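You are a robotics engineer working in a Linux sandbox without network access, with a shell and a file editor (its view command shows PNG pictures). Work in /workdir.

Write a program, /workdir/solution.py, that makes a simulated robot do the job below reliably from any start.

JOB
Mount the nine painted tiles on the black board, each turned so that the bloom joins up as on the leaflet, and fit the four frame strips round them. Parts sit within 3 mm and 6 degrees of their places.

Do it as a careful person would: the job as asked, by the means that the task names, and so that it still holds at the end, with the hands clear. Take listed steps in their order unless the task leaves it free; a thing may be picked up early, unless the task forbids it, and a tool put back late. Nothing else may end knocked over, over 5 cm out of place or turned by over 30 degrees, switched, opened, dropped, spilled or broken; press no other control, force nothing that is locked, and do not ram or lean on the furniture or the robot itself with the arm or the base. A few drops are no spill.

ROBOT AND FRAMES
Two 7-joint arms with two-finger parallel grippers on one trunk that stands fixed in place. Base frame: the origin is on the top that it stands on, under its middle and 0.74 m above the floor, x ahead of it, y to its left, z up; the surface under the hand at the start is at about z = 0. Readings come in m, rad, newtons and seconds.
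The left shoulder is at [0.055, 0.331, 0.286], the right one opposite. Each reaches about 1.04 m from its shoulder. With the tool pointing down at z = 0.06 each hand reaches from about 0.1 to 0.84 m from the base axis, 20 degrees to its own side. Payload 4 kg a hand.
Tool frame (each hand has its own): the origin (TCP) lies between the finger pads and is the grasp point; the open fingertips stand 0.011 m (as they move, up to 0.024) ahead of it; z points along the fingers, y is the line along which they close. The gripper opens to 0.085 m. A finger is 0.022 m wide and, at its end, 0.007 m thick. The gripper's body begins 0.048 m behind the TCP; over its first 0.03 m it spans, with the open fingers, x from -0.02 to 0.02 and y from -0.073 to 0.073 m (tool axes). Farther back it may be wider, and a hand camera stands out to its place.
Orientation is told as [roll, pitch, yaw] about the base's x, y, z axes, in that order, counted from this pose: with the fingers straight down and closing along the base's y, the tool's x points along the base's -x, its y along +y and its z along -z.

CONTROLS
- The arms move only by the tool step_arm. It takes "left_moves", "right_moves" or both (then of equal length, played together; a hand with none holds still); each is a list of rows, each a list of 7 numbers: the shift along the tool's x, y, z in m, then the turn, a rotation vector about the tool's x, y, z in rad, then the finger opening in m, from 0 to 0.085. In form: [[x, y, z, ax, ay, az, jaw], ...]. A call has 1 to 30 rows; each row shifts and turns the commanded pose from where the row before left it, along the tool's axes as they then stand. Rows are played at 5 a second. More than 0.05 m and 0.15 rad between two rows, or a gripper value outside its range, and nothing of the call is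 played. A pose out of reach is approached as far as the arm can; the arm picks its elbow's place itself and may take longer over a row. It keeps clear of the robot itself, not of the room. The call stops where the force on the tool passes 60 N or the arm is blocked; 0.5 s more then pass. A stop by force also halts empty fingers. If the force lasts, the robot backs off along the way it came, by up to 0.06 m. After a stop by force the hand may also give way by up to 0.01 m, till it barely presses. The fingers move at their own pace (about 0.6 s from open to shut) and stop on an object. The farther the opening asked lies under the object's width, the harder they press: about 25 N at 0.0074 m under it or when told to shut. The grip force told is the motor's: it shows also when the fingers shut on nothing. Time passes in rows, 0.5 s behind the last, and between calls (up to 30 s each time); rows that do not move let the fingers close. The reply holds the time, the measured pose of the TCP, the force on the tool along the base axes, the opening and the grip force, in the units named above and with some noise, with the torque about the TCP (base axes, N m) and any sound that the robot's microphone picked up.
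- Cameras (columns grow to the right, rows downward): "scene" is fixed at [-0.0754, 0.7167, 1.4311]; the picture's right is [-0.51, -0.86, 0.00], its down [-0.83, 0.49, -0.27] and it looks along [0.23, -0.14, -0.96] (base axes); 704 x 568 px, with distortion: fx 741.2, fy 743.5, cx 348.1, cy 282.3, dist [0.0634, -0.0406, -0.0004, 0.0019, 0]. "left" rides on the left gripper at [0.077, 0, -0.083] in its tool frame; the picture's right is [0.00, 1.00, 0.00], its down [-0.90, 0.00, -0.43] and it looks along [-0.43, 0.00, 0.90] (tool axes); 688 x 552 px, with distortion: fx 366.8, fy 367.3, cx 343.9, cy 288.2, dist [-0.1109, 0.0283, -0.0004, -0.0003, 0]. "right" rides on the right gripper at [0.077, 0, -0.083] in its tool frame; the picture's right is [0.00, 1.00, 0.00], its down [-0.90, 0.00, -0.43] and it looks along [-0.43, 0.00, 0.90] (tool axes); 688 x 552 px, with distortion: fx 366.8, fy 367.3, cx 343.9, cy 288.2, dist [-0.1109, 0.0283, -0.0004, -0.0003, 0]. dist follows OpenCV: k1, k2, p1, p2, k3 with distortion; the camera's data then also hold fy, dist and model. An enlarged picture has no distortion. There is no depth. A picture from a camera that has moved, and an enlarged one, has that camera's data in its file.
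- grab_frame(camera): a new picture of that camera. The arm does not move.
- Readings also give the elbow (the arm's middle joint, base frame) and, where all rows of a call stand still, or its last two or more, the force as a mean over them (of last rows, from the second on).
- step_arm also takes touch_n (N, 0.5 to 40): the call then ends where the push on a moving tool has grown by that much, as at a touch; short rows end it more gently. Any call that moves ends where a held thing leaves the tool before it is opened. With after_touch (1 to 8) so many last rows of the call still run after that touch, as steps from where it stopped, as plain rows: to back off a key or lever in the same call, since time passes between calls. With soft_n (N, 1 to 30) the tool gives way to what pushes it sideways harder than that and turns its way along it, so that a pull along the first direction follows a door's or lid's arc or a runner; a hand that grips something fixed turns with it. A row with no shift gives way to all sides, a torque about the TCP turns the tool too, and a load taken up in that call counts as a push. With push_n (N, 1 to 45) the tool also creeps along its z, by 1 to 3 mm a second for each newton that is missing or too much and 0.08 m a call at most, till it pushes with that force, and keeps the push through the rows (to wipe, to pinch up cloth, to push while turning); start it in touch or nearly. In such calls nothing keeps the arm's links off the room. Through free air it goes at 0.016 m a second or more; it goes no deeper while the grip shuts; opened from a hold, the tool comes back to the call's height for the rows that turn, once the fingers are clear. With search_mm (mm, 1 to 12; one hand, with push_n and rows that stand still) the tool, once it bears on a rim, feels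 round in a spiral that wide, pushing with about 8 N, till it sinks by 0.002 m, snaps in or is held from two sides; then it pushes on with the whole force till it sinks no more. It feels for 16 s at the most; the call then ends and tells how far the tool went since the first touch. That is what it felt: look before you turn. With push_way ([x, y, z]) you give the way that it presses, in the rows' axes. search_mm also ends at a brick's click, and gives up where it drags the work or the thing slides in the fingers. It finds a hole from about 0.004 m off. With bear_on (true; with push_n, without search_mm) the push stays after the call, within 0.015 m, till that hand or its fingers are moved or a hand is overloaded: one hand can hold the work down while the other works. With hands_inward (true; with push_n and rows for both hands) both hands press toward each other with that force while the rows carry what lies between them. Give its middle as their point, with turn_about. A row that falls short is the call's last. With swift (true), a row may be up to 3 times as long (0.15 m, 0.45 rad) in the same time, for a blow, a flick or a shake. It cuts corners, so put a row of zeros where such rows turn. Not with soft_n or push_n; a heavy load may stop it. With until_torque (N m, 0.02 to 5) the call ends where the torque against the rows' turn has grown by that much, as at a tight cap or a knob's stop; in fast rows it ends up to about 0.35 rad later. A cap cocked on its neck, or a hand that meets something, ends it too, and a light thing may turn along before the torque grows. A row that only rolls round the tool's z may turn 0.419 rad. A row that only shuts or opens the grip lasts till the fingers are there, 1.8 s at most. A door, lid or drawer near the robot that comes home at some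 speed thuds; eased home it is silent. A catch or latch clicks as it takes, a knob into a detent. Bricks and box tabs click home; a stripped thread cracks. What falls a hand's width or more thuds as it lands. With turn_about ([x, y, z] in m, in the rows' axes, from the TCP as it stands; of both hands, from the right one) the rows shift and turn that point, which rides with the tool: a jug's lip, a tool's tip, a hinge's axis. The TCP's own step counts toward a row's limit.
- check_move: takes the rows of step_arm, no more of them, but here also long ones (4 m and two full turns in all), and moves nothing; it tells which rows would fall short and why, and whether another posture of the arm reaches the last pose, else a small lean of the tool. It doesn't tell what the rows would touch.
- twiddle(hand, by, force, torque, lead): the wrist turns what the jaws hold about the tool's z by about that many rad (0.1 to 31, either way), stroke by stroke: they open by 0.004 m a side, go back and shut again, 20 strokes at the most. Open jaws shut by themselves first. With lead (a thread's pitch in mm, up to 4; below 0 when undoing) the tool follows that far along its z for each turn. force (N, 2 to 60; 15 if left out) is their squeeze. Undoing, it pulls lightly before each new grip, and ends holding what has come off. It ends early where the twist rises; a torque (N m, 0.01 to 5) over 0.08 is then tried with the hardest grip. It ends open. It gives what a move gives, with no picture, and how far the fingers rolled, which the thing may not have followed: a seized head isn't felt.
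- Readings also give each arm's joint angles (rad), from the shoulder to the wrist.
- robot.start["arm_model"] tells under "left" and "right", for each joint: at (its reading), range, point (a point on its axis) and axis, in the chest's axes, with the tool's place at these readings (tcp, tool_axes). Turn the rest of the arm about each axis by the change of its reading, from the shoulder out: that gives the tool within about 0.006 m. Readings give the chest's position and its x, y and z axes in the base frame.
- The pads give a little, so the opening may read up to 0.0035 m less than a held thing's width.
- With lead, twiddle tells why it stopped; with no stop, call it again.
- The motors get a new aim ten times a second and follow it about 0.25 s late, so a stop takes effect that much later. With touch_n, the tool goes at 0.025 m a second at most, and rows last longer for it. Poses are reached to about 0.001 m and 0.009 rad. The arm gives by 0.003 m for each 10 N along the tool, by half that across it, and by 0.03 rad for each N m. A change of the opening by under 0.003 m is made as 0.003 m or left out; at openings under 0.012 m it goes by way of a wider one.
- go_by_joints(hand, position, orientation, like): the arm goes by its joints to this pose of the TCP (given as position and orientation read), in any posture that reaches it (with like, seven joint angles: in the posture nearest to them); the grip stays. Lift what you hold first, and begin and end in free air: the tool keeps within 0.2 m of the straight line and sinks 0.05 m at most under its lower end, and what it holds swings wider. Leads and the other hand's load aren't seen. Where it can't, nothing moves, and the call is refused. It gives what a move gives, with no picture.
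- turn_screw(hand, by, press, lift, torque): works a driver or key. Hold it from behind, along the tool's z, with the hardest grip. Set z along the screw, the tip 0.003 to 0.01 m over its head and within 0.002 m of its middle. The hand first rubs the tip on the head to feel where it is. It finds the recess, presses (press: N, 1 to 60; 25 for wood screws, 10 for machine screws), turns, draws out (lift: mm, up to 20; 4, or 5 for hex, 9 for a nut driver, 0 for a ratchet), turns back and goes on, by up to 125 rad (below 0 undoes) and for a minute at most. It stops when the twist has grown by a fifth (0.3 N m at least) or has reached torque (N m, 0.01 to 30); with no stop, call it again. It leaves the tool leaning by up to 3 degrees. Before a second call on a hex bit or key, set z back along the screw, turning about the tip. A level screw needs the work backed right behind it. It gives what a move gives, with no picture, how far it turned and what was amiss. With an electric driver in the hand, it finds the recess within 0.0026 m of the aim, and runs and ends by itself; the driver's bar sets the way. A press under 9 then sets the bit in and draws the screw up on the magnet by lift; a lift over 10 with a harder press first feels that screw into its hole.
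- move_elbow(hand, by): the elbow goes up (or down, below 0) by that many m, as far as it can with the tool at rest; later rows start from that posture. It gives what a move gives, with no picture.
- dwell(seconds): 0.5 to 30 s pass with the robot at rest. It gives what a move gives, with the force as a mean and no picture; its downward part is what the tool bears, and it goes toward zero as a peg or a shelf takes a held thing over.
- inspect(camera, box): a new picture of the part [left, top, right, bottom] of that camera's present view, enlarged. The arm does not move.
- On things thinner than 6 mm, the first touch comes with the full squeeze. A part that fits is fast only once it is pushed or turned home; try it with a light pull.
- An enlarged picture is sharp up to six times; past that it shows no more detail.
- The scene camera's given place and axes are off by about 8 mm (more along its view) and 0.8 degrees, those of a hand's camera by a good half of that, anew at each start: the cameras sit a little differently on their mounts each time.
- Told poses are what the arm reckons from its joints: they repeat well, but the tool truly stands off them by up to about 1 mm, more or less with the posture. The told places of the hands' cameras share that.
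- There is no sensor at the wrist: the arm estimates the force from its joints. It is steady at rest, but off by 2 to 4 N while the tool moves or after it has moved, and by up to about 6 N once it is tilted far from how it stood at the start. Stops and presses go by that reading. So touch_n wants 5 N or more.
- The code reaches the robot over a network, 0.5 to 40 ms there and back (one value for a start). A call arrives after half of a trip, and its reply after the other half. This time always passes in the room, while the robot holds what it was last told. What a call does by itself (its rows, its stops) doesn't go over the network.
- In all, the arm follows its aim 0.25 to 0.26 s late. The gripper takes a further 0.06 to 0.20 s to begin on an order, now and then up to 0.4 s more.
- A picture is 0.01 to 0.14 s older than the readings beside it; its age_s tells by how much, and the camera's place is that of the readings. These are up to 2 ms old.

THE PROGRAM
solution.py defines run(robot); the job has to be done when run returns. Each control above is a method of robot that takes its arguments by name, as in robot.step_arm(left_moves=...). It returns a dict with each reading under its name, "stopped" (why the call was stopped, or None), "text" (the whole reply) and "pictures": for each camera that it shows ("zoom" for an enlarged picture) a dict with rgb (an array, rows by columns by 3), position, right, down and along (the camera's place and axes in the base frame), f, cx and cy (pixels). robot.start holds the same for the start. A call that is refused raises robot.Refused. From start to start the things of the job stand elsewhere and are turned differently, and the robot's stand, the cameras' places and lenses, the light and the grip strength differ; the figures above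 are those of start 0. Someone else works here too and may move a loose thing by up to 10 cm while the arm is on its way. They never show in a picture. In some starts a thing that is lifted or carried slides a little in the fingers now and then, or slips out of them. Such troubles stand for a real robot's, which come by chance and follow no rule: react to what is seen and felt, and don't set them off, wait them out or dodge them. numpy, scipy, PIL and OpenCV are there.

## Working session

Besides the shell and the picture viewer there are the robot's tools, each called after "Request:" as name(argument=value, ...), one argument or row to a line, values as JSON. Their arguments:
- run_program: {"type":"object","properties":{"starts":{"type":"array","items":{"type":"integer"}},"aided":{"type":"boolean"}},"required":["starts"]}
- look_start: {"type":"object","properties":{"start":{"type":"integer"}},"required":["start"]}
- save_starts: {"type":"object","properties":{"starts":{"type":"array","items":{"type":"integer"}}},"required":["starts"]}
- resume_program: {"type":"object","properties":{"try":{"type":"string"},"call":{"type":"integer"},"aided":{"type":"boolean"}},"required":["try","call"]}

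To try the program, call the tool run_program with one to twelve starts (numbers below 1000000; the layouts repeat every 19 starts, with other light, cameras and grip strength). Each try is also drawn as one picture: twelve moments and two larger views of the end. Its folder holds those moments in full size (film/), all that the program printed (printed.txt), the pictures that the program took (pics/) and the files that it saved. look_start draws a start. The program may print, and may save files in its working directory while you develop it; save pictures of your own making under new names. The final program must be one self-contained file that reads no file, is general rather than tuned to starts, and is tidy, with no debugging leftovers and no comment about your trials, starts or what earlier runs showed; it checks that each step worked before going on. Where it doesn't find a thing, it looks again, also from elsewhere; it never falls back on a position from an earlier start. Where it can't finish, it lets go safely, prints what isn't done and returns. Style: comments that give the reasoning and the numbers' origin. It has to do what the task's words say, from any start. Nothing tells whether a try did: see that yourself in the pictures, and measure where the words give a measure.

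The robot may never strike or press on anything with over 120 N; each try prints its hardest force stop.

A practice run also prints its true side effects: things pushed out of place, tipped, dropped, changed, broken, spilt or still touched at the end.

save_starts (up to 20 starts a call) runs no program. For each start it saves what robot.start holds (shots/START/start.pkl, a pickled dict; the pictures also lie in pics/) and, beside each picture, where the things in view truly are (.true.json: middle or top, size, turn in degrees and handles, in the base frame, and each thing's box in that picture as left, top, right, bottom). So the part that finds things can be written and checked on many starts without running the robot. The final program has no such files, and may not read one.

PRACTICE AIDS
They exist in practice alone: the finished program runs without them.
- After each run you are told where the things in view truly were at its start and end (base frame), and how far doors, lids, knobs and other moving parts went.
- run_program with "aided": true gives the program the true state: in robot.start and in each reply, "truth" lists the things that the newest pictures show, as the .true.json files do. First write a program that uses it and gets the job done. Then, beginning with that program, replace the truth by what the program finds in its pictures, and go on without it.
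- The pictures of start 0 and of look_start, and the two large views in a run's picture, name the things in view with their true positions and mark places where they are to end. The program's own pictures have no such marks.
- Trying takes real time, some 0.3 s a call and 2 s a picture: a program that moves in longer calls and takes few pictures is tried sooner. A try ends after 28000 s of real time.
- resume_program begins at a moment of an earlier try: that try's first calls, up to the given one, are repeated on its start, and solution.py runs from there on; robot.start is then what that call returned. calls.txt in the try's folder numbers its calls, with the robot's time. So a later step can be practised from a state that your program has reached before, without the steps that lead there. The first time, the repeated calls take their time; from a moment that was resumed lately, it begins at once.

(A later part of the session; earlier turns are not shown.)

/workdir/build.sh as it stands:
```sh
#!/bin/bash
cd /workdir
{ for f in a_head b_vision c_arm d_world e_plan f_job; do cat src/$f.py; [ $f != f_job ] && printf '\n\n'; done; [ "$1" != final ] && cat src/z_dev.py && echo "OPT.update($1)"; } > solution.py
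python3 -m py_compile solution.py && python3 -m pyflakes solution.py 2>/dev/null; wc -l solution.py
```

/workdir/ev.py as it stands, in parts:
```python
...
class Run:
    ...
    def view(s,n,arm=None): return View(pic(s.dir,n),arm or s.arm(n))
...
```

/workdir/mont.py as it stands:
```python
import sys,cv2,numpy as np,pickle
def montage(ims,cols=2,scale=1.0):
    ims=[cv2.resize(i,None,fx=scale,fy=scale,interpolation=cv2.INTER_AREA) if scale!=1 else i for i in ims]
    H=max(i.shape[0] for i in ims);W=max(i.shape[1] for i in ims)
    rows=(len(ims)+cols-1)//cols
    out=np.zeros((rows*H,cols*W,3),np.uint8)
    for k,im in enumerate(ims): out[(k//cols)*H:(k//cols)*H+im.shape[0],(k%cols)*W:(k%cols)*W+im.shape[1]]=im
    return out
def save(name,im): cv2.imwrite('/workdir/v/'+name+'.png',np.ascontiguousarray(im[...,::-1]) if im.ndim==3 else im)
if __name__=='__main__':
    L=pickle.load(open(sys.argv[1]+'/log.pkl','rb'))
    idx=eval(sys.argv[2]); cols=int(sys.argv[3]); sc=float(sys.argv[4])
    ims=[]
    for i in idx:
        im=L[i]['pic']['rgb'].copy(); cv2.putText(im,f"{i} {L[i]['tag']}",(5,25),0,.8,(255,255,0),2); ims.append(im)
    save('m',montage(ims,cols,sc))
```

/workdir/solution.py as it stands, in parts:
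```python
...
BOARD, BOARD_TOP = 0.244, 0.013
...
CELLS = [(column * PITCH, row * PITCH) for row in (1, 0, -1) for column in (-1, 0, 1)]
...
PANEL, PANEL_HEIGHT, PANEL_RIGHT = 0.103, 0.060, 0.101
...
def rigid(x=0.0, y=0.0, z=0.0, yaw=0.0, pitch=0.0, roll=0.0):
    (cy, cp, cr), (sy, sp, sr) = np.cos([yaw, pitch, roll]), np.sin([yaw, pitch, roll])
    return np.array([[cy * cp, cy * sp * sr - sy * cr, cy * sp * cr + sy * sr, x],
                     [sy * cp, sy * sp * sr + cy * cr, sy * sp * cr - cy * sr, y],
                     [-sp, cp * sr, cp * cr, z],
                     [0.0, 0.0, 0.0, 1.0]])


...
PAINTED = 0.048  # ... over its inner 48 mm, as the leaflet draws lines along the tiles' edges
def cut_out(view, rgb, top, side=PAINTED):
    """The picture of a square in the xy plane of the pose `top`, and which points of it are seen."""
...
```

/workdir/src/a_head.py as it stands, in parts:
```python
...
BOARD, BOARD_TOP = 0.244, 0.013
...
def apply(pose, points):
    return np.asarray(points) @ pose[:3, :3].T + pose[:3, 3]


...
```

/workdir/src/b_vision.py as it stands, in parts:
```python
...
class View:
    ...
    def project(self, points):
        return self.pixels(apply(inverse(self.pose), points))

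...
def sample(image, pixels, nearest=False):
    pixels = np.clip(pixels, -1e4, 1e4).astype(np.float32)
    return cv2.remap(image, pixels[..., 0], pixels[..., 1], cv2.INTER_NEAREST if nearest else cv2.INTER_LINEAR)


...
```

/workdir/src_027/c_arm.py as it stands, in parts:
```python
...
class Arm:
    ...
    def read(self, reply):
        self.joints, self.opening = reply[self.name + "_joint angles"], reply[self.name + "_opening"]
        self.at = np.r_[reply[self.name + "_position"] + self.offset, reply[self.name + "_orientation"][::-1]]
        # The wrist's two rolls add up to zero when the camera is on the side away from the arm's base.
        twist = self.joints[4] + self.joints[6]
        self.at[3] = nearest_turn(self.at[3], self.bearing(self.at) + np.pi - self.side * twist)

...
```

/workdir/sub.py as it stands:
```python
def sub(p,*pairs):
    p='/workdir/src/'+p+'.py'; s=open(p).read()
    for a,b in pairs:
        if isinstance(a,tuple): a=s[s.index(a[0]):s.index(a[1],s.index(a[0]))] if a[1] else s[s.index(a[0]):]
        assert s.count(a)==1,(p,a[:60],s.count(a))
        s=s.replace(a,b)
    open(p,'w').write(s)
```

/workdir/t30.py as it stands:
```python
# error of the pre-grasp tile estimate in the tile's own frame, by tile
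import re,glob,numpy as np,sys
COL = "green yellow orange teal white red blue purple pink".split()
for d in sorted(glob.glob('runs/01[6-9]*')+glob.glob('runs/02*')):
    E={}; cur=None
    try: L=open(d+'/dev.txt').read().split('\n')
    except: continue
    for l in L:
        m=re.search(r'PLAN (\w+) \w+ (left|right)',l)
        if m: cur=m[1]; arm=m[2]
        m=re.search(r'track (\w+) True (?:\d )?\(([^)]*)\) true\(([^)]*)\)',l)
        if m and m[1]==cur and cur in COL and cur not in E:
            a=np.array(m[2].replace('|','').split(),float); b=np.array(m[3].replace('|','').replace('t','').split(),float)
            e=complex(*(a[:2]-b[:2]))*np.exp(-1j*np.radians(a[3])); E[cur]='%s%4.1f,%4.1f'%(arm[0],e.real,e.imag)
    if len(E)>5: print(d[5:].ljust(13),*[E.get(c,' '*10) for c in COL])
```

```bash
cd /workdir && python3 - <<'E'
from sub import sub
sub('b_vision',("""        scale, rgb = PANEL / BOARD, view.rgb.astype(np.float32)
        self.paintings = [cut_out(view, rgb, panel @ rigid(x * scale, y * scale), PAINTED * scale) for x, y in CELLS]
""","""        scale, rgb = PANEL / (BOARD + INK), view.rgb.astype(np.float32)
        middles = [panel @ rigid((x + INK / 2) * scale, (y - INK / 2) * scale) for x, y in CELLS]
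        self.paintings = [cut_out(view, rgb, middle, PAINTED * scale) for middle in middles]
"""),("""PAINTED = 0.048  # ... over its inner 48 mm, as the leaflet draws lines along the tiles' edges
""","""PAINTED = 0.048  # ... over its inner 48 mm, as the leaflet draws lines along the tiles' edges
INK = 0.0011  # the width of those lines at full size; they lie above and left of the edges that they mark
"""))
E
./build.sh final && cp solution.py final_029.py; cat simplan.py | head -30
```

```text
1713 solution.py
from ev import *
import sys
COL = "green yellow orange teal white red blue purple pink".split()
class R:
    def __init__(s,k): s.start=pickle.load(open(f'shots/{k}/start.pkl','rb'))
    def check_move(s,**k): return {'text':''}
def truth(k):
    T={}
    for f in glob.glob(f'shots/{k}/pics/*.true.json'):
        d=json.load(open(f)); d=d if isinstance(d,list) else d['things']
        for t in d: T[(t['name'],tuple(np.round(t['centre'],2)))]=t
    return list(T.values())
def setup(k):
    j=Job(R(k)); w=j.world; T=truth(k)
    P=lambda t,z: rigid(*t['centre'][:2],z,np.radians(t['yaw']))
    get=lambda n:[t for t in T if n in t['name']]
    class B: paintings=[np.zeros(1)]*9
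    w.learn(B); w.board=P(get('mounting board')[0],0)
    L=[t for t in get('leaflet') if np.hypot(*(np.array(t['centre'][:2])-w.board[:2,3]))<0.45]
    if not L: L=[dict(centre=[0.663,w.board[1,3]+0.05],yaw=-90)]; print('(leaflet guessed)',end=' ')
    w.panel=P(min(L,key=lambda t:np.hypot(*(np.array(t['centre'][:2])-w.board[:2,3]))),0)@rigid(0.102,-0.065)@PANEL_ON_CARD
    w.board=rigid(*w.board[:3,3],nearest_turn(numbers(w.board)[3],numbers(w.panel)[3],QUARTER))
    w.disc=rigid(*get('clock face')[0]['centre'][:2]) if get('clock face') else None
    for c,p in zip(COL,w.parts): p.pose=P(get(c+' bloom')[0],0.01) if get(c+' bloom') else None
    for t,p in zip(get('strip'),w.parts[9:]): p.pose=P(t,0.011)
    w.map_table()
    for a in j.arms: a.calibrated=True; a.joints=[0,0,0,0,0,1,0]; a.at=a.aim=a.six(a.outpost(0.95,0.44))
    def turn_to(arm):
        if j.busy not in (None,arm): j.busy.at=j.busy.aim=j.busy.six(j.busy.outpost(0.95,0.44))
        j.busy=arm
```

Request:
run_program(
  starts=[251,252],
)

```text
start 251: the program ran to its end; ended at 626 s after 452 calls; force stops 0; side effects: none; picture: runs/029_start251/film.png
truly, at the start (base frame, m): black mounting board middle [0.35, -0.06, 0.018], turned -93.0 degrees; blue bloom tile middle [0.296, 0.399, 0.01], turned 153.0 degrees; purple bloom tile middle [0.388, 0.37, 0.01], turned -29.0 degrees; pink bloom tile middle [0.288, 0.309, 0.01], turned -40.0 degrees; teal bloom tile middle [0.127, -0.087, 0.01], turned 175.0 degrees; white bloom tile middle [0.403, 0.268, 0.01], turned 49.0 degrees; red bloom tile middle [0.443, 0.14, 0.01], turned -104.0 degrees; green bloom tile middle [0.356, 0.15, 0.01], turned -92.0 degrees; yellow bloom tile middle [0.619, 0.24, 0.01], turned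 -83.0 degrees; orange bloom tile middle [0.172, 0.148, 0.01], turned -41.0 degrees; oak frame strip middle [0.312, -0.246, 0.011], turned -1.0 degrees; oak frame strip middle [0.308, -0.289, 0.011], turned -177.0 degrees; oak frame strip middle [0.238, -0.368, 0.011], turned 11.0 degrees; oak frame strip middle [0.279, -0.459, 0.011], turned 172.0 degrees; leaflet middle [0.613, -0.11, 0.133], turned -94.0 degrees
truly, at the end (base frame, m): black mounting board middle [0.35, -0.06, 0.018], turned -93.0 degrees; blue bloom tile middle [0.287, 0.01, 0.023], turned -93.0 degrees; purple bloom tile middle [0.284, -0.056, 0.023], turned -93.0 degrees; pink bloom tile middle [0.281, -0.122, 0.023], turned -93.0 degrees; teal bloom tile middle [0.354, 0.006, 0.023], turned -93.0 degrees; white bloom tile middle [0.351, -0.059, 0.023], turned -94.0 degrees; red bloom tile middle [0.347, -0.125, 0.023], turned -93.0 degrees; green bloom tile middle [0.419, 0.003, 0.023], turned -92.0 degrees; yellow bloom tile middle [0.416, -0.063, 0.023], turned -93.0 degrees; orange bloom tile middle [0.413, -0.129, 0.023], turned -92.0 degrees; oak frame strip middle [0.345, -0.173, 0.024], turned 177.0 degrees; oak frame strip middle [0.357, 0.053, 0.024], turned -3.0 degrees; oak frame strip middle [0.464, -0.066, 0.024], turned -93.0 degrees; oak frame strip middle [0.237, -0.054, 0.024], turned 87.0 degrees; painted clock face middle [0.308, -0.585, 0.048], turned -90.0 degrees; face rest middle [0.308, -0.585, 0.023], turned -90.0 degrees

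start 252: the program ran to its end; ended at 922 s after 614 calls; force stops 0; side effects: none; picture: runs/029_start252/film.png
truly, at the start (base frame, m): black mounting board middle [0.242, -0.081, 0.018], turned 177.0 degrees; blue bloom tile middle [0.323, 0.298, 0.01], turned 93.0 degrees; purple bloom tile middle [0.538, 0.349, 0.01], turned 34.0 degrees; pink bloom tile middle [0.087, 0.195, 0.01], turned 109.0 degrees; teal bloom tile middle [0.439, -0.136, 0.01], turned -105.0 degrees; white bloom tile middle [0.436, 0.203, 0.01], turned 33.0 degrees; red bloom tile middle [0.522, 0.031, 0.01], turned 170.0 degrees; green bloom tile middle [0.222, 0.369, 0.01], turned -177.0 degrees; yellow bloom tile middle [0.259, 0.181, 0.01], turned 93.0 degrees; orange bloom tile middle [0.269, 0.099, 0.01], turned -87.0 degrees; oak frame strip middle [0.349, -0.247, 0.011], turned 1.0 degrees; oak frame strip middle [0.366, -0.29, 0.011], turned 177.0 degrees; oak frame strip middle [0.358, -0.339, 0.011], turned -1.0 degrees; oak frame strip middle [0.399, -0.395, 0.011], turned -173.0 degrees; leaflet middle [0.671, -0.09, 0.133], turned -89.0 degrees; painted clock face middle [0.358, -0.585, 0.048], turned -90.0 degrees
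truly, at the end (base frame, m): black mounting board middle [0.242, -0.081, 0.018], turned 177.0 degrees; blue bloom tile middle [0.179, -0.011, 0.023], turned -93.0 degrees; purple bloom tile middle [0.177, -0.077, 0.023], turned -93.0 degrees; pink bloom tile middle [0.173, -0.143, 0.023], turned -93.0 degrees; teal bloom tile middle [0.245, -0.015, 0.023], turned -93.0 degrees; white bloom tile middle [0.242, -0.081, 0.023], turned -93.0 degrees; red bloom tile middle [0.238, -0.148, 0.023], turned -93.0 degrees; green bloom tile middle [0.311, -0.018, 0.023], turned -93.0 degrees; yellow bloom tile middle [0.308, -0.084, 0.023], turned -93.0 degrees; orange bloom tile middle [0.304, -0.151, 0.023], turned -93.0 degrees; oak frame strip middle [0.248, 0.031, 0.024], turned -3.0 degrees; oak frame strip middle [0.355, -0.088, 0.024], turned -93.0 degrees; oak frame strip middle [0.13, -0.076, 0.024], turned 87.0 degrees; oak frame strip middle [0.237, -0.194, 0.024], turned 177.0 degrees; painted clock face middle [0.358, -0.585, 0.048], turned -90.0 degrees; face rest middle [0.358, -0.585, 0.023], turned -90.0 degrees
Trouble: the jaws did not close on the tile for row 1, column 3
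Trouble: the right arm did not arrive: stopped in row 8 (right hand): the held thing left the tool; the commanded pose is now the measured one
Trouble: the right arm did not arrive: stopped in row 8 (right hand): the held thing left the tool; the commanded pose is now the measured one
```

View /workdir/runs/029_start252/film.png

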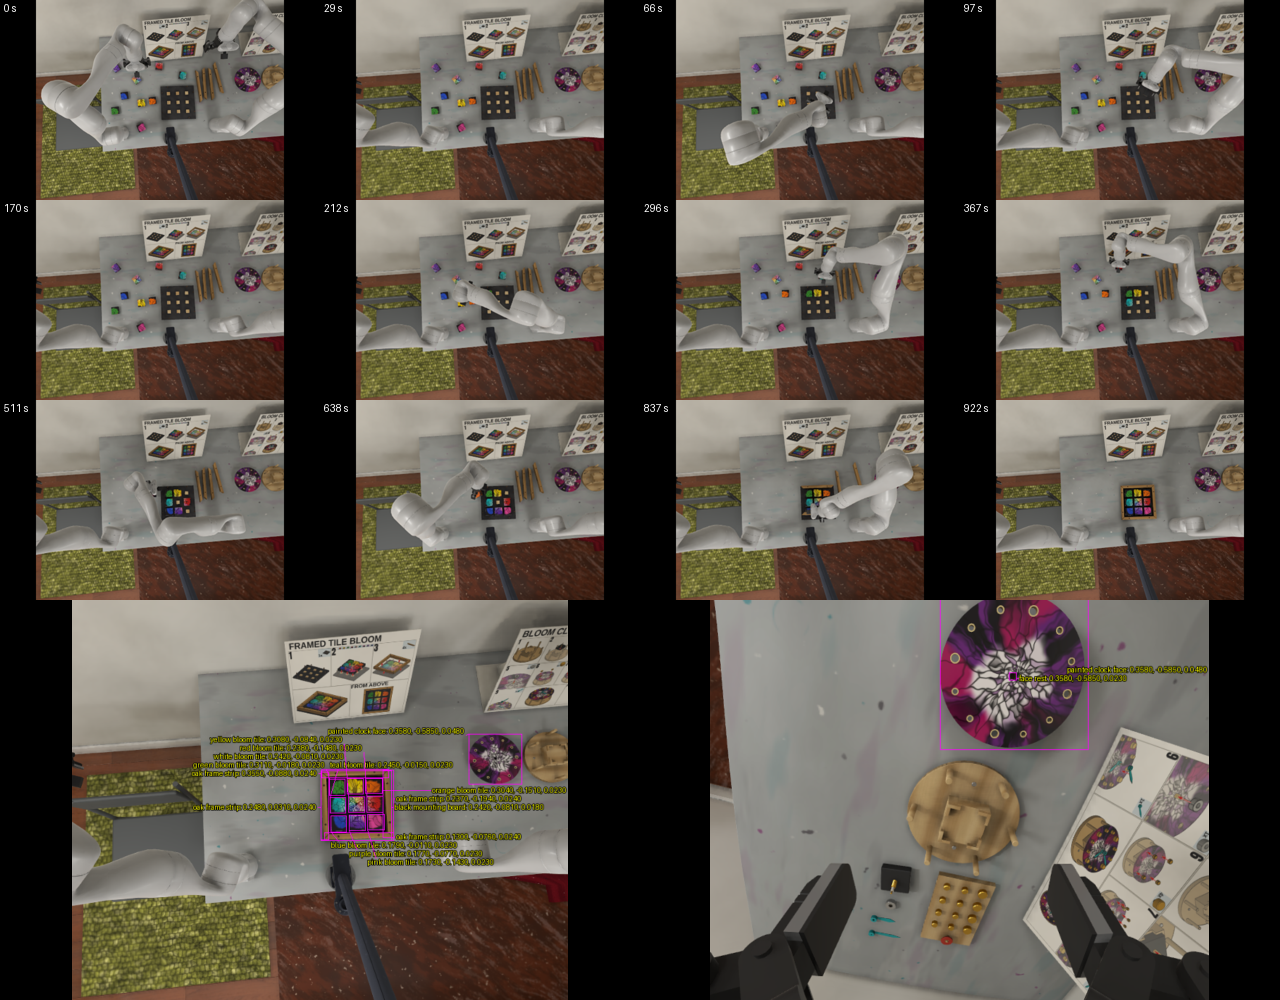

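```bash
cd /workdir && cat > t32.py <<'E'
from ev import *
r=Run('028_start248')
b=[e for e in r.ev if e['tag']=='bloom'][0]
ims=[]
for p in range(b['p']-8,b['p']-1):
    try: v=r.view(p)
    except Exception as ex: continue
    N=440; x,y=np.meshgrid(np.linspace(-.14,.14,N),np.linspace(.14,-.14,N))
    im=sample(v.rgb,v.project(apply(b['board'],np.stack([x,y,0*x+BOARD_TOP],-1))))
    ims.append((255*(im/255.)**0.55).astype(np.uint8))
v=r.view(b['p']-1)
top=np.hstack(ims[:3]); low=cv2.resize(v.rgb[:420],(1320,722),interpolation=cv2.INTER_CUBIC)
save('m',np.vstack([top,low]))
E
python3 t32.py
```

```text
(no output)
```

View /workdir/v/m.png

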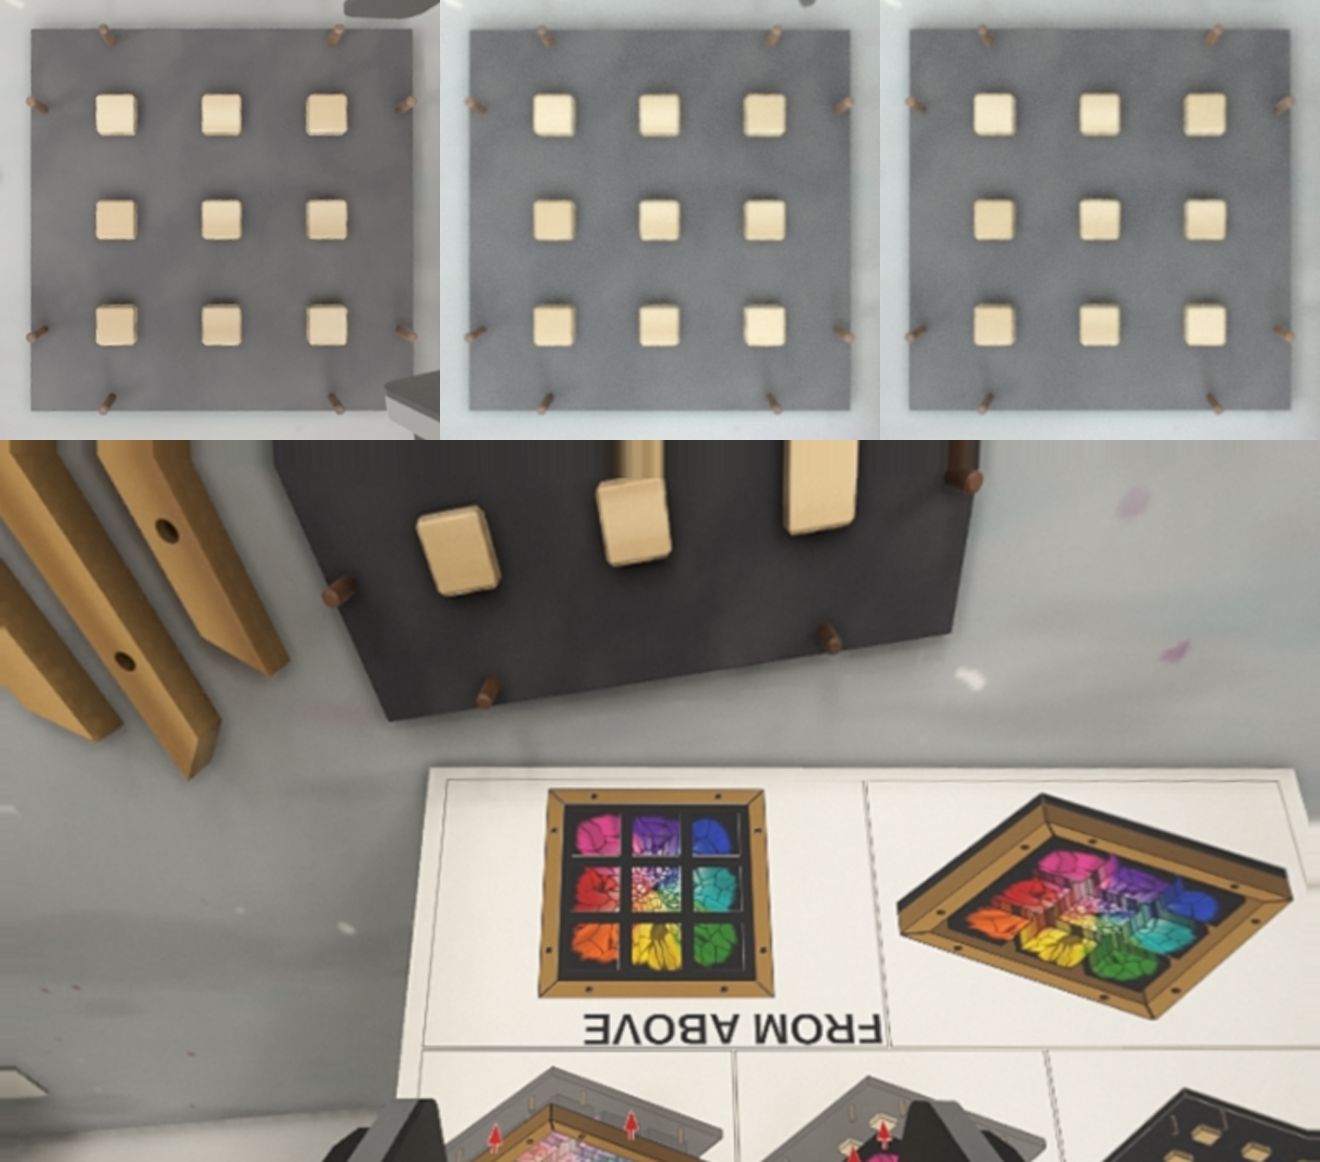

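```bash
cd /workdir && cp -r src src_029 && ./build.sh "strip=3, tile=4, modes=['board','board','part','free'], rolls=[0,0,0,1.0,-1.0], rest=.6"
```

```text
1831 solution.py
```

Request:
run_program(
  starts=[253,256,259],
  aided=true,
)

```text
start 253: the program ran to its end; ended at 1327 s after 856 calls; force stops 0; side effects: none; picture: runs/030_start253/film.png
truly, at the start (base frame, m): black mounting board middle [0.4, -0.069, 0.018], turned -93.0 degrees; blue bloom tile middle [0.392, 0.267, 0.01], turned -48.0 degrees; purple bloom tile middle [0.538, 0.313, 0.01], turned 84.0 degrees; pink bloom tile middle [0.296, 0.309, 0.01], turned 17.0 degrees; teal bloom tile middle [0.276, 0.192, 0.01], turned -24.0 degrees; white bloom tile middle [0.083, 0.148, 0.01], turned 140.0 degrees; red bloom tile middle [0.294, 0.407, 0.01], turned -179.0 degrees; green bloom tile middle [0.211, 0.054, 0.01], turned -19.0 degrees; yellow bloom tile middle [0.425, 0.369, 0.01], turned 64.0 degrees; orange bloom tile middle [0.165, 0.289, 0.01], turned -144.0 degrees; oak frame strip middle [0.306, -0.23, 0.011], turned 0.0 degrees; oak frame strip middle [0.338, -0.298, 0.011], turned -177.0 degrees; oak frame strip middle [0.385, -0.364, 0.011], turned 175.0 degrees; oak frame strip middle [0.413, -0.479, 0.011], turned -169.0 degrees; leaflet middle [0.668, -0.023, 0.133], turned -94.0 degrees
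truly, at the end (base frame, m): black mounting board middle [0.4, -0.07, 0.018], turned -92.0 degrees; blue bloom tile middle [0.336, -0.002, 0.023], turned -91.0 degrees; purple bloom tile middle [0.333, -0.067, 0.023], turned -93.0 degrees; pink bloom tile middle [0.331, -0.133, 0.023], turned -92.0 degrees; teal bloom tile middle [0.403, -0.004, 0.023], turned -93.0 degrees; white bloom tile middle [0.4, -0.07, 0.023], turned -93.0 degrees; red bloom tile middle [0.397, -0.135, 0.023], turned -92.0 degrees; green bloom tile middle [0.469, -0.007, 0.023], turned -93.0 degrees; yellow bloom tile middle [0.466, -0.073, 0.023], turned -92.0 degrees; orange bloom tile middle [0.463, -0.139, 0.023], turned -92.0 degrees; oak frame strip middle [0.395, -0.183, 0.024], turned 178.0 degrees; oak frame strip middle [0.287, -0.066, 0.024], turned 87.0 degrees; oak frame strip middle [0.404, 0.043, 0.024], turned -3.0 degrees; oak frame strip middle [0.513, -0.075, 0.024], turned -93.0 degrees; painted clock face middle [0.358, -0.585, 0.048], turned -90.0 degrees; face rest middle [0.358, -0.585, 0.023], turned -90.0 degrees
Trouble: induced drop
Trouble: induced drop
Trouble: induced drop
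Trouble: induced drop
Trouble: induced drop
Trouble: induced drop
Trouble: induced drop
Trouble: the jaws did not close on frame strip 1

start 256: the program ran to its end; ended at 1263 s after 799 calls; force stops 0; side effects: none; picture: runs/030_start256/film.png
truly, at the start (base frame, m): black mounting board middle [0.245, 0.148, 0.018], turned 7.0 degrees; blue bloom tile middle [0.436, 0.453, 0.01], turned -159.0 degrees; purple bloom tile middle [0.561, 0.521, 0.01], turned -31.0 degrees; pink bloom tile middle [0.169, 0.421, 0.01], turned 22.0 degrees; teal bloom tile middle [0.517, 0.331, 0.01], turned 169.0 degrees; white bloom tile middle [0.141, 0.562, 0.01], turned 105.0 degrees; red bloom tile middle [0.319, 0.586, 0.01], turned 91.0 degrees; green bloom tile middle [0.357, 0.439, 0.01], turned 91.0 degrees; yellow bloom tile middle [0.438, 0.355, 0.01], turned 170.0 degrees; orange bloom tile middle [0.638, 0.397, 0.01], turned 138.0 degrees; oak frame strip middle [0.357, -0.171, 0.011], turned -19.0 degrees; oak frame strip middle [0.304, -0.049, 0.011], turned -5.0 degrees; oak frame strip middle [0.473, 0.106, 0.011], turned -94.0 degrees; oak frame strip middle [0.352, -0.285, 0.011], turned -4.0 degrees; leaflet middle [0.642, 0.024, 0.133], turned -100.0 degrees
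truly, at the end (base frame, m): black mounting board middle [0.245, 0.148, 0.018], turned 7.0 degrees; blue bloom tile middle [0.172, 0.206, 0.023], turned -83.0 degrees; teal bloom tile middle [0.237, 0.214, 0.023], turned -83.0 degrees; white bloom tile middle [0.245, 0.149, 0.023], turned -83.0 degrees; red bloom tile middle [0.253, 0.082, 0.023], turned -83.0 degrees; green bloom tile middle [0.303, 0.222, 0.023], turned -83.0 degrees; yellow bloom tile middle [0.311, 0.156, 0.023], turned -83.0 degrees; orange bloom tile middle [0.319, 0.091, 0.023], turned -83.0 degrees; oak frame strip middle [0.259, 0.036, 0.024], turned -173.0 degrees; oak frame strip middle [0.357, 0.162, 0.024], turned -83.0 degrees; oak frame strip middle [0.232, 0.261, 0.024], turned 7.0 degrees; clock movement middle [0.268, -0.775, 0.025], turned -84.0 degrees; pin holder middle [0.403, -0.833, 0.013], turned -90.0 degrees; leaflet middle [0.647, -0.61, 0.133], turned -90.0 degrees; painted clock face middle [0.358, -0.385, 0.048], turned -90.0 degrees; face rest middle [0.358, -0.385, 0.023], turned -90.0 degrees
Trouble: induced drop
Trouble: induced drop
Trouble: the left arm did not arrive: stopped in row 16 (left hand): the held thing left the tool; the commanded pose is now the measured one
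Trouble: induced drop
Trouble: induced drop
Trouble: induced drop
Trouble: induced drop
Trouble: induced drop

start 259: the program ran to its end; ended at 1307 s after 826 calls; force stops 0; side effects: none; picture: runs/030_start259/film.png
truly, at the start (base frame, m): black mounting board middle [0.234, 0.129, 0.018], turned -98.0 degrees; blue bloom tile middle [0.232, 0.333, 0.01], turned 65.0 degrees; purple bloom tile middle [0.371, 0.443, 0.01], turned 118.0 degrees; pink bloom tile middle [0.268, 0.458, 0.01], turned -159.0 degrees; teal bloom tile middle [0.447, 0.291, 0.01], turned -115.0 degrees; white bloom tile middle [0.268, 0.556, 0.01], turned 5.0 degrees; red bloom tile middle [0.494, 0.414, 0.01], turned 165.0 degrees; green bloom tile middle [0.076, 0.445, 0.01], turned 150.0 degrees; yellow bloom tile middle [0.36, 0.585, 0.01], turned 70.0 degrees; orange bloom tile middle [0.616, 0.461, 0.01], turned 136.0 degrees; oak frame strip middle [0.358, -0.035, 0.011], turned 0.0 degrees; oak frame strip middle [0.348, -0.077, 0.011], turned 0.0 degrees; oak frame strip middle [0.406, -0.124, 0.011], turned -4.0 degrees; oak frame strip middle [0.315, -0.231, 0.011], turned 148.0 degrees; leaflet middle [0.63, 0.135, 0.133], turned -84.0 degrees
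truly, at the end (base frame, m): black mounting board middle [0.234, 0.129, 0.018], turned -98.0 degrees; blue bloom tile middle [0.178, 0.204, 0.023], turned -99.0 degrees; purple bloom tile middle [0.168, 0.139, 0.023], turned -98.0 degrees; pink bloom tile middle [0.158, 0.074, 0.023], turned -98.0 degrees; teal bloom tile middle [0.243, 0.195, 0.023], turned -98.0 degrees; white bloom tile middle [0.233, 0.129, 0.023], turned -98.0 degrees; red bloom tile middle [0.225, 0.064, 0.023], turned -99.0 degrees; green bloom tile middle [0.309, 0.185, 0.023], turned -98.0 degrees; yellow bloom tile middle [0.299, 0.119, 0.023], turned -99.0 degrees; orange bloom tile middle [0.289, 0.053, 0.023], turned -99.0 degrees; oak frame strip middle [0.346, 0.112, 0.024], turned -99.0 degrees; oak frame strip middle [0.122, 0.146, 0.024], turned 82.0 degrees; oak frame strip middle [0.25, 0.241, 0.024], turned -8.0 degrees; oak frame strip middle [0.217, 0.017, 0.024], turned 171.0 degrees; clock movement middle [0.268, -0.775, 0.025], turned -84.0 degrees; pin holder middle [0.403, -0.833, 0.013], turned -90.0 degrees
Trouble: induced drop
Trouble: induced drop
Trouble: induced drop
Trouble: induced drop
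Trouble: induced drop
Trouble: induced drop
Trouble: induced drop
Trouble: the jaws did not close on frame strip 4
```

```bash
cd /workdir; ls runs/030_start256/film | tail -4; for d in runs/030_*; do echo $d $(grep -c touch $d/dev.txt) touches $(grep -c FEEL $d/dev.txt) feels; done; python3 t30.py >/dev/null; sed -i "s#glob.glob('runs/01\[6-9\]\*')+glob.glob('runs/02\*')#sum((glob.glob('runs/'+k+'*') for k in sys.argv[1:]),[])#" t30.py; python3 t30.py 030; grep -B8 "TROUBLE.*jaws" runs/030_start253/dev.txt runs/030_start259/dev.txt | cut -d']' -f2- | cut -c1-170; tail -32 runs/030_start256/dev.txt | grep -E "track|END" | cut -c1-120
```

```text
08_811s.png
09_954s.png
10_1119s.png
11_1263s.png
runs/030_start253 3 touches 1 feels
runs/030_start256 0 touches 0 feels
runs/030_start259 3 touches 0 feels
030_start253  l 0.8,-0.6 l-0.8, 0.1 r-0.6, 0.7 r 0.3, 0.6 r-0.7,-0.6 l 0.6, 0.1 l-0.1,-0.1 l 0.1, 0.7 r-0.5,-0.3
030_start256  l 0.5, 0.9 l 1.3,-0.6 l 0.8,-0.5 l 1.0,-0.6 l-0.0, 0.2 l 0.2, 0.7 l 0.3,-0.6 l-0.6,-0.2 l-0.4, 0.6
030_start259  l 0.5, 1.2 l-0.5, 1.1 l-0.3, 0.5 l 0.5,-0.3 l-0.4,-0.1 l 1.3, 0.6 r 0.3,-0.7 l 0.1, 0.3 l 1.2, 0.6
   board True (400.6 -69.9 -0.7 | -92.5 -0.0 0.0) true(400 -70 18 | -92 t0) [2, 21]/[2, 21]
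   lower -0.3 0.4 0.2|-1 -1 -1 > 0.2 -0.3 -0.1|-3 -1 -1 
   inhand (287.8 -64.8 23.9 | 87.3 -0.2 -0.0) true(287 -66 25 | 87 t0) g (0.1 0.2 28.6 | -0.0 0.8 -0.0) [77, 31]/[89, 32]
   board True (400.0 -69.5 -0.7 | -92.5 -0.0 0.0) true(400 -70 18 | -92 t0) [14, 18]/[15, 18]
   track strip4 True 0 (288.0 -65.0 23.3 | 87.3 -0.0 0.0) true(287 -66 24 | 87 t0) [106, 32]/[106, 32]
   SEAT strip4 True ['(-0.4 -0.9 0.0 | -0.2 -0.0 0.0)']
 PLAN strip1 True right (0.0 0.0 28.3 | 180.0 -0.0 0.0) 0.040 None (170.4 36.0 14.2 | -65.7 -0.0 -56.0) lift [0. 0.]
   lower 0.6 0.2 0.1|-1 2 4 > 0.2 0.4 -1.0|-3 2 2 
 TROUBLE in carry_out the jaws did not close on frame strip 1
--
   lower 0.1 0.2 -0.3|-1 -3 1 > 0.1 -0.1 -0.4|-2 -3 -1 
   inhand (217.9 17.0 28.5 | 171.4 0.2 -0.0) true(217 17 28 | 171 t0) g (0.8 -0.1 24.5 | 0.0 0.2 0.1) [64, 25]/[64, 32]
   board True (234.0 129.0 0.1 | -98.5 -0.0 0.0) true(234 129 18 | -98 t0) [19, 15]/[20, 20]
   track strip3 True 0 (217.7 17.0 24.1 | 171.4 -0.0 0.0) true(217 17 24 | 171 t0) [124, 29]/[124, 32]
   SEAT strip3 True ['(-0.4 0.2 0.0 | -0.1 -0.0 0.0)']
 PLAN strip4 True right (0.0 0.0 24.5 | 180.0 -0.0 0.0) 0.036 2 (122.2 145.7 24.1 | 81.5 -0.0 0.0) lift [0. 0.]
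   track strip4 True 0 (348.4 -77.2 11.0 | 0.4 -0.0 0.0) true(348 -77 11 | 0 t0) [112, 27]/[129, 32]
   lower 0.1 0.1 -0.3|6 5 0 > -0.7 -0.3 -0.1|6 4 2 
 TROUBLE in carry_out the jaws did not close on frame strip 4
[791 p166 686s]   track strip4 True 0 (231.1 260.6 24.2 | 6.8 -0.0 0.0) true(232 261 24 | 7 t0) [102, 32]/[102, 32]
[794 p167 688s]   track green True 0 (302.4 221.2 23.2 | -82.8 -0.0 0.0) true(303 222 23 | -83 t0) m0.98
[794 p167 688s]   track yellow True 0 (310.1 155.2 23.2 | -83.4 -0.0 0.0) true(311 156 23 | -83 t0) m0.99
[794 p167 688s]   track orange True 0 (317.5 90.3 23.2 | -83.3 -0.0 0.0) true(319 91 23 | -83 t0) m0.98
[794 p167 688s]   track teal True 0 (235.8 213.3 23.2 | -83.0 -0.0 0.0) true(237 214 23 | -83 t0) m0.98
[794 p167 688s]   track white True 0 (243.7 148.1 23.2 | -83.0 -0.0 0.0) true(245 149 23 | -83 t0) m0.97
[794 p167 688s]   track red True 0 (252.1 81.6 23.2 | -83.3 -0.0 0.0) true(253 82 23 | -83 t0) m0.96
[794 p167 688s]   track blue True 0 (171.0 205.8 23.2 | -83.1 -0.0 0.0) true(172 206 23 | -83 t0) m0.98
[794 p167 688s]   track purple True 0 (179.1 139.5 23.2 | -83.3 -0.0 0.0) true(180 140 23 | -83 t0) m0.98
[794 p167 688s]   track pink True 0 (185.8 74.0 23.2 | -83.3 -0.0 0.0) true(187 75 23 | -83 t0) m0.98
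[794 p167 688s]   track strip1 True 0 (356.3 161.2 24.2 | -82.7 -0.0 0.0) true(357 162 24 | -83 t0) [109, 32]/[109, 32]
[794 p167 688s]   track strip2 True 0 (258.0 35.6 24.2 | -173.0 -0.0 0.0) true(259 36 24 | -173 t0) [101, 32]/[101, 32]
[794 p167 688s]   track strip3 True 0 (132.2 134.1 24.2 | 96.7 -0.0 0.0) true(133 135 24 | 97 t0) [62, 32]/[62, 32]
[794 p167 688s]   track strip4 True 0 (231.0 260.2 24.2 | 6.7 -0.0 0.0) true(232 261 24 | 7 t0) [100, 32]/[100, 32]
[799 p167 691s] END {'t_check_move': 43, 't_step_arm': 318, 't_grab_frame': 109, 't_inspect': 1}
```

```bash
cd /workdir && for d in runs/030_start253 runs/030_start259; do echo == $d; grep -B3 -A3 -E "touch" $d/dev.txt | cut -d']' -f2- | cut -c1-150; done
```

```text
== runs/030_start253
   lower 0.1 -0.3 -0.0|-4 -6 0 > -0.7 0.1 -1.2|-4 -6 0 
   inhand (350.0 -154.9 63.5 | -151.9 -0.2 6.3) true(337 -162 64 | -152 t96) g (0.6 0.0 21.2 | 180.0 -0.3 0.0) [84, 17]/[101, 25]
   inhand (195.2 -88.2 55.3 | -108.7 0.2 0.1) true(190 -102 56 | -108 t90) g (0.6 0.0 21.2 | 180.0 -0.3 0.0) [84, 17]/[101, 25]
   lower -0.5 -0.4 -0.7|2 -4 -3 > 0.7 -0.6 2.5|0 -2 -2 touch
 sighted strip1 1 (190.8 -102.5 6.1 | -108.7 0.8 0.3) true(190 -102 9 | -109 t90)
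 found3d strip1 True 1 (191.4 -101.5 10.9 | -108.7 0.1 8.1) true(190 -102 9 | -109 t90) [579, 0]/[636, 160]
   SEAT strip1 False []
--
   inhand (338.5 36.6 58.1 | 171.2 8.2 44.9) true(338 32 56 | 171 t60) g (0.1 0.0 24.2 | -180.0 0.0 -0.0) [60, 17]/[92, 32]
   inhand (408.8 89.2 67.2 | -3.0 0.2 -0.3) true(408 91 62 | -3 t15) g (0.1 0.0 24.2 | -180.0 0.0 -0.0) [88, 5]/[102, 32]
   board True (400.0 -69.6 -0.7 | -92.7 -0.0 0.0) true(400 -70 18 | -92 t0) [46, 48]/[56, 69]
   lower 0.3 -0.0 3.8|-5 -3 5 > 0.3 3.6 20.5|-1 -1 -4 touch
   inhand (405.2 47.1 45.2 | -3.0 0.2 0.2) true(405 47 46 | -3 t1) g (0.5 0.0 27.9 | -179.9 0.2 0.0) [79, 32]/[92, 32]
   stopped: stopped in row 2 (right hand): it sank and bears again, or is held from two [[-2.7, -2.6, 2.0]]
   FEEL stopped in row 2 (right hand): it sank and bears again, or is held from two sides; the commanded pose is now the measured one
--
   lower 0.2 -0.3 -0.4|-1 6 5 > 0.2 -0.5 -0.6|-1 6 5 
   inhand (197.8 -103.7 56.9 | -109.0 -0.3 0.9) true(197 -105 56 | -109 t90) g (0.4 0.0 27.8 | -0.0 0.3 0.0) [56, 36]/[57, 36]
   inhand (145.2 10.7 61.0 | -44.7 0.1 -56.0) true(146 10 60 | -45 t33) g (0.4 0.0 27.8 | -0.0 0.3 0.0) [56, 36]/[57, 36]
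   lower 0.5 -0.7 -0.1|-4 2 1 > 0.5 -1.1 3.5|-3 -1 0 touch
 sighted strip1 0 (153.0 16.5 10.6 | -45.0 -0.2 -0.2) true(153 16 11 | -45 t0)
 found3d strip1 True 0 (152.7 16.5 10.8 | -44.9 0.0 -0.9) true(153 16 11 | -45 t0) [566, 160]/[632, 160]
   SEAT strip1 False []
== runs/030_start259
   lower -0.2 -0.4 -0.1|1 -3 -4 > 0.0 0.1 -0.5|1 -3 -4 
   inhand (354.0 337.4 57.0 | -69.2 -0.2 0.2) true(354 338 57 | -69 t180) g (16.0 0.0 19.8 | -180.0 -38.6 -0.0) m0.93
   inhand (382.2 344.4 73.0 | -169.6 -89.8 100.2) true(383 345 73 | -131 t90) g (16.0 0.0 19.8 | -180.0 -38.6 -0.0) m0.93
   lower 0.6 -0.2 0.4|-1 0 5 > -0.3 0.1 3.7|-3 0 4 touch
 PLAN orange True left (16.0 -0.0 20.2 | 180.0 -38.4 0.0) 0.070 None (382.4 344.3 10.0 | -69.2 -90.0 0.0) lift [0. 0.]
   lower 0.0 -0.4 0.1|1 1 4 > -0.4 0.0 -0.5|-1 -1 4 
   inhand (382.1 344.5 73.6 | -69.0 0.0 -0.2) true(382 345 73 | -9 t90) g (15.9 0.0 19.7 | 180.0 -38.5 0.0) m0.93
   inhand (382.2 344.4 56.7 | 3.6 -89.8 -72.8) true(383 345 56 | 111 t1) g (15.9 0.0 19.7 | 180.0 -38.5 0.0) m0.93
   lower -0.3 -0.0 0.3|1 0 4 > -0.0 0.1 4.2|2 0 5 touch
 sighted orange 0 (380.5 345.0 11.5 | 110.7 -6.3 4.1) true(382 345 10 | 111 t0)
 found3d orange True 0 (381.5 344.6 10.5 | 110.7 -0.8 0.7) true(382 345 10 | 111 t0) m0.91
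   SEAT orange False []
--
   lower -0.4 -0.3 -0.2|4 1 6 > 0.0 -0.6 0.4|4 3 5 
   inhand (75.1 444.3 57.4 | 150.1 -0.3 0.1) true(76 445 57 | 150 t0) g (-0.3 -9.3 20.0 | -90.2 28.7 0.1) m0.97
   inhand (283.8 543.2 55.7 | 149.8 -0.2 -1.9) true(284 543 56 | 150 t0) g (-0.5 -9.5 20.1 | -90.2 30.6 0.3) m0.96
   lower 0.3 -0.0 0.5|-4 -4 -2 > 0.1 0.1 3.6|-4 -5 -1 touch
   track green True 0 (284.3 543.6 10.0 | 150.1 -0.0 0.0) true(285 544 10 | 150 t0) m1.00
 PLAN green True left (0.0 0.0 19.8 | 0.0 -0.0 0.0) 0.070 0 (307.9 184.4 23.1 | -98.3 -0.0 0.0) lift [0. 0.]
   track green True 0 (284.2 543.5 10.0 | 150.1 -0.0 0.0) true(285 544 10 | 150 t0) m0.99
```

```bash
cd /workdir && awk 'length>120{print FILENAME":"FNR": "length}' src/[a-f]_*.py; grep -h "calib" runs/0[12]*/dev.txt runs/030*/dev.txt | grep -c False; grep -h "calib" runs/0[12]*/dev.txt runs/030*/dev.txt | wc -l;  grep -H "calib.*False" runs/0[12]*/dev.txt | cut -c1-100; python3 - <<'E'
import re,ast
src=''.join(open(f'/workdir/src/{f}.py').read() for f in ('a_head','b_vision','c_arm','d_world','e_plan','f_job'))
t=ast.parse(src); names=set()
for n in ast.walk(t):
    if isinstance(n,(ast.FunctionDef,ast.ClassDef)): names.add(n.name)
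    if isinstance(n,ast.Name) and isinstance(n.ctx,ast.Store) and n.id.isupper(): names.add(n.id)
    if isinstance(n,ast.Attribute) and isinstance(n.ctx,ast.Store): names.add(n.attr)
print([n for n in names if len(re.findall(r'\b'+n+r'\b',src))<2])
E
cat sub.py
```

```text
src/b_vision.py:181: 121
src/b_vision.py:290: 132
src/b_vision.py:411: 128
src/c_arm.py:93: 124
src/d_world.py:61: 121
src/d_world.py:113: 132
src/d_world.py:237: 122
src/d_world.py:250: 125
src/d_world.py:254: 122
src/d_world.py:262: 121
src/d_world.py:338: 173
src/e_plan.py:84: 122
src/e_plan.py:125: 121
src/e_plan.py:171: 130
src/e_plan.py:178: 125
src/e_plan.py:194: 122
src/e_plan.py:205: 124
src/f_job.py:116: 123
src/f_job.py:271: 121
1
49
runs/016_start190/dev.txt:[80 p22 57s] calib right False (0.0 0.0 0.0 | 0.0 -0.0 0.0) board (390.0 4
['run']
def sub(p,*pairs):
    p='/workdir/src/'+p+'.py'; s=open(p).read()
    for a,b in pairs:
        if isinstance(a,tuple): a=s[s.index(a[0]):s.index(a[1],s.index(a[0]))] if a[1] else s[s.index(a[0]):]
        assert s.count(a)==1,(p,a[:60],s.count(a))
        s=s.replace(a,b)
    open(p,'w').write(s)
```

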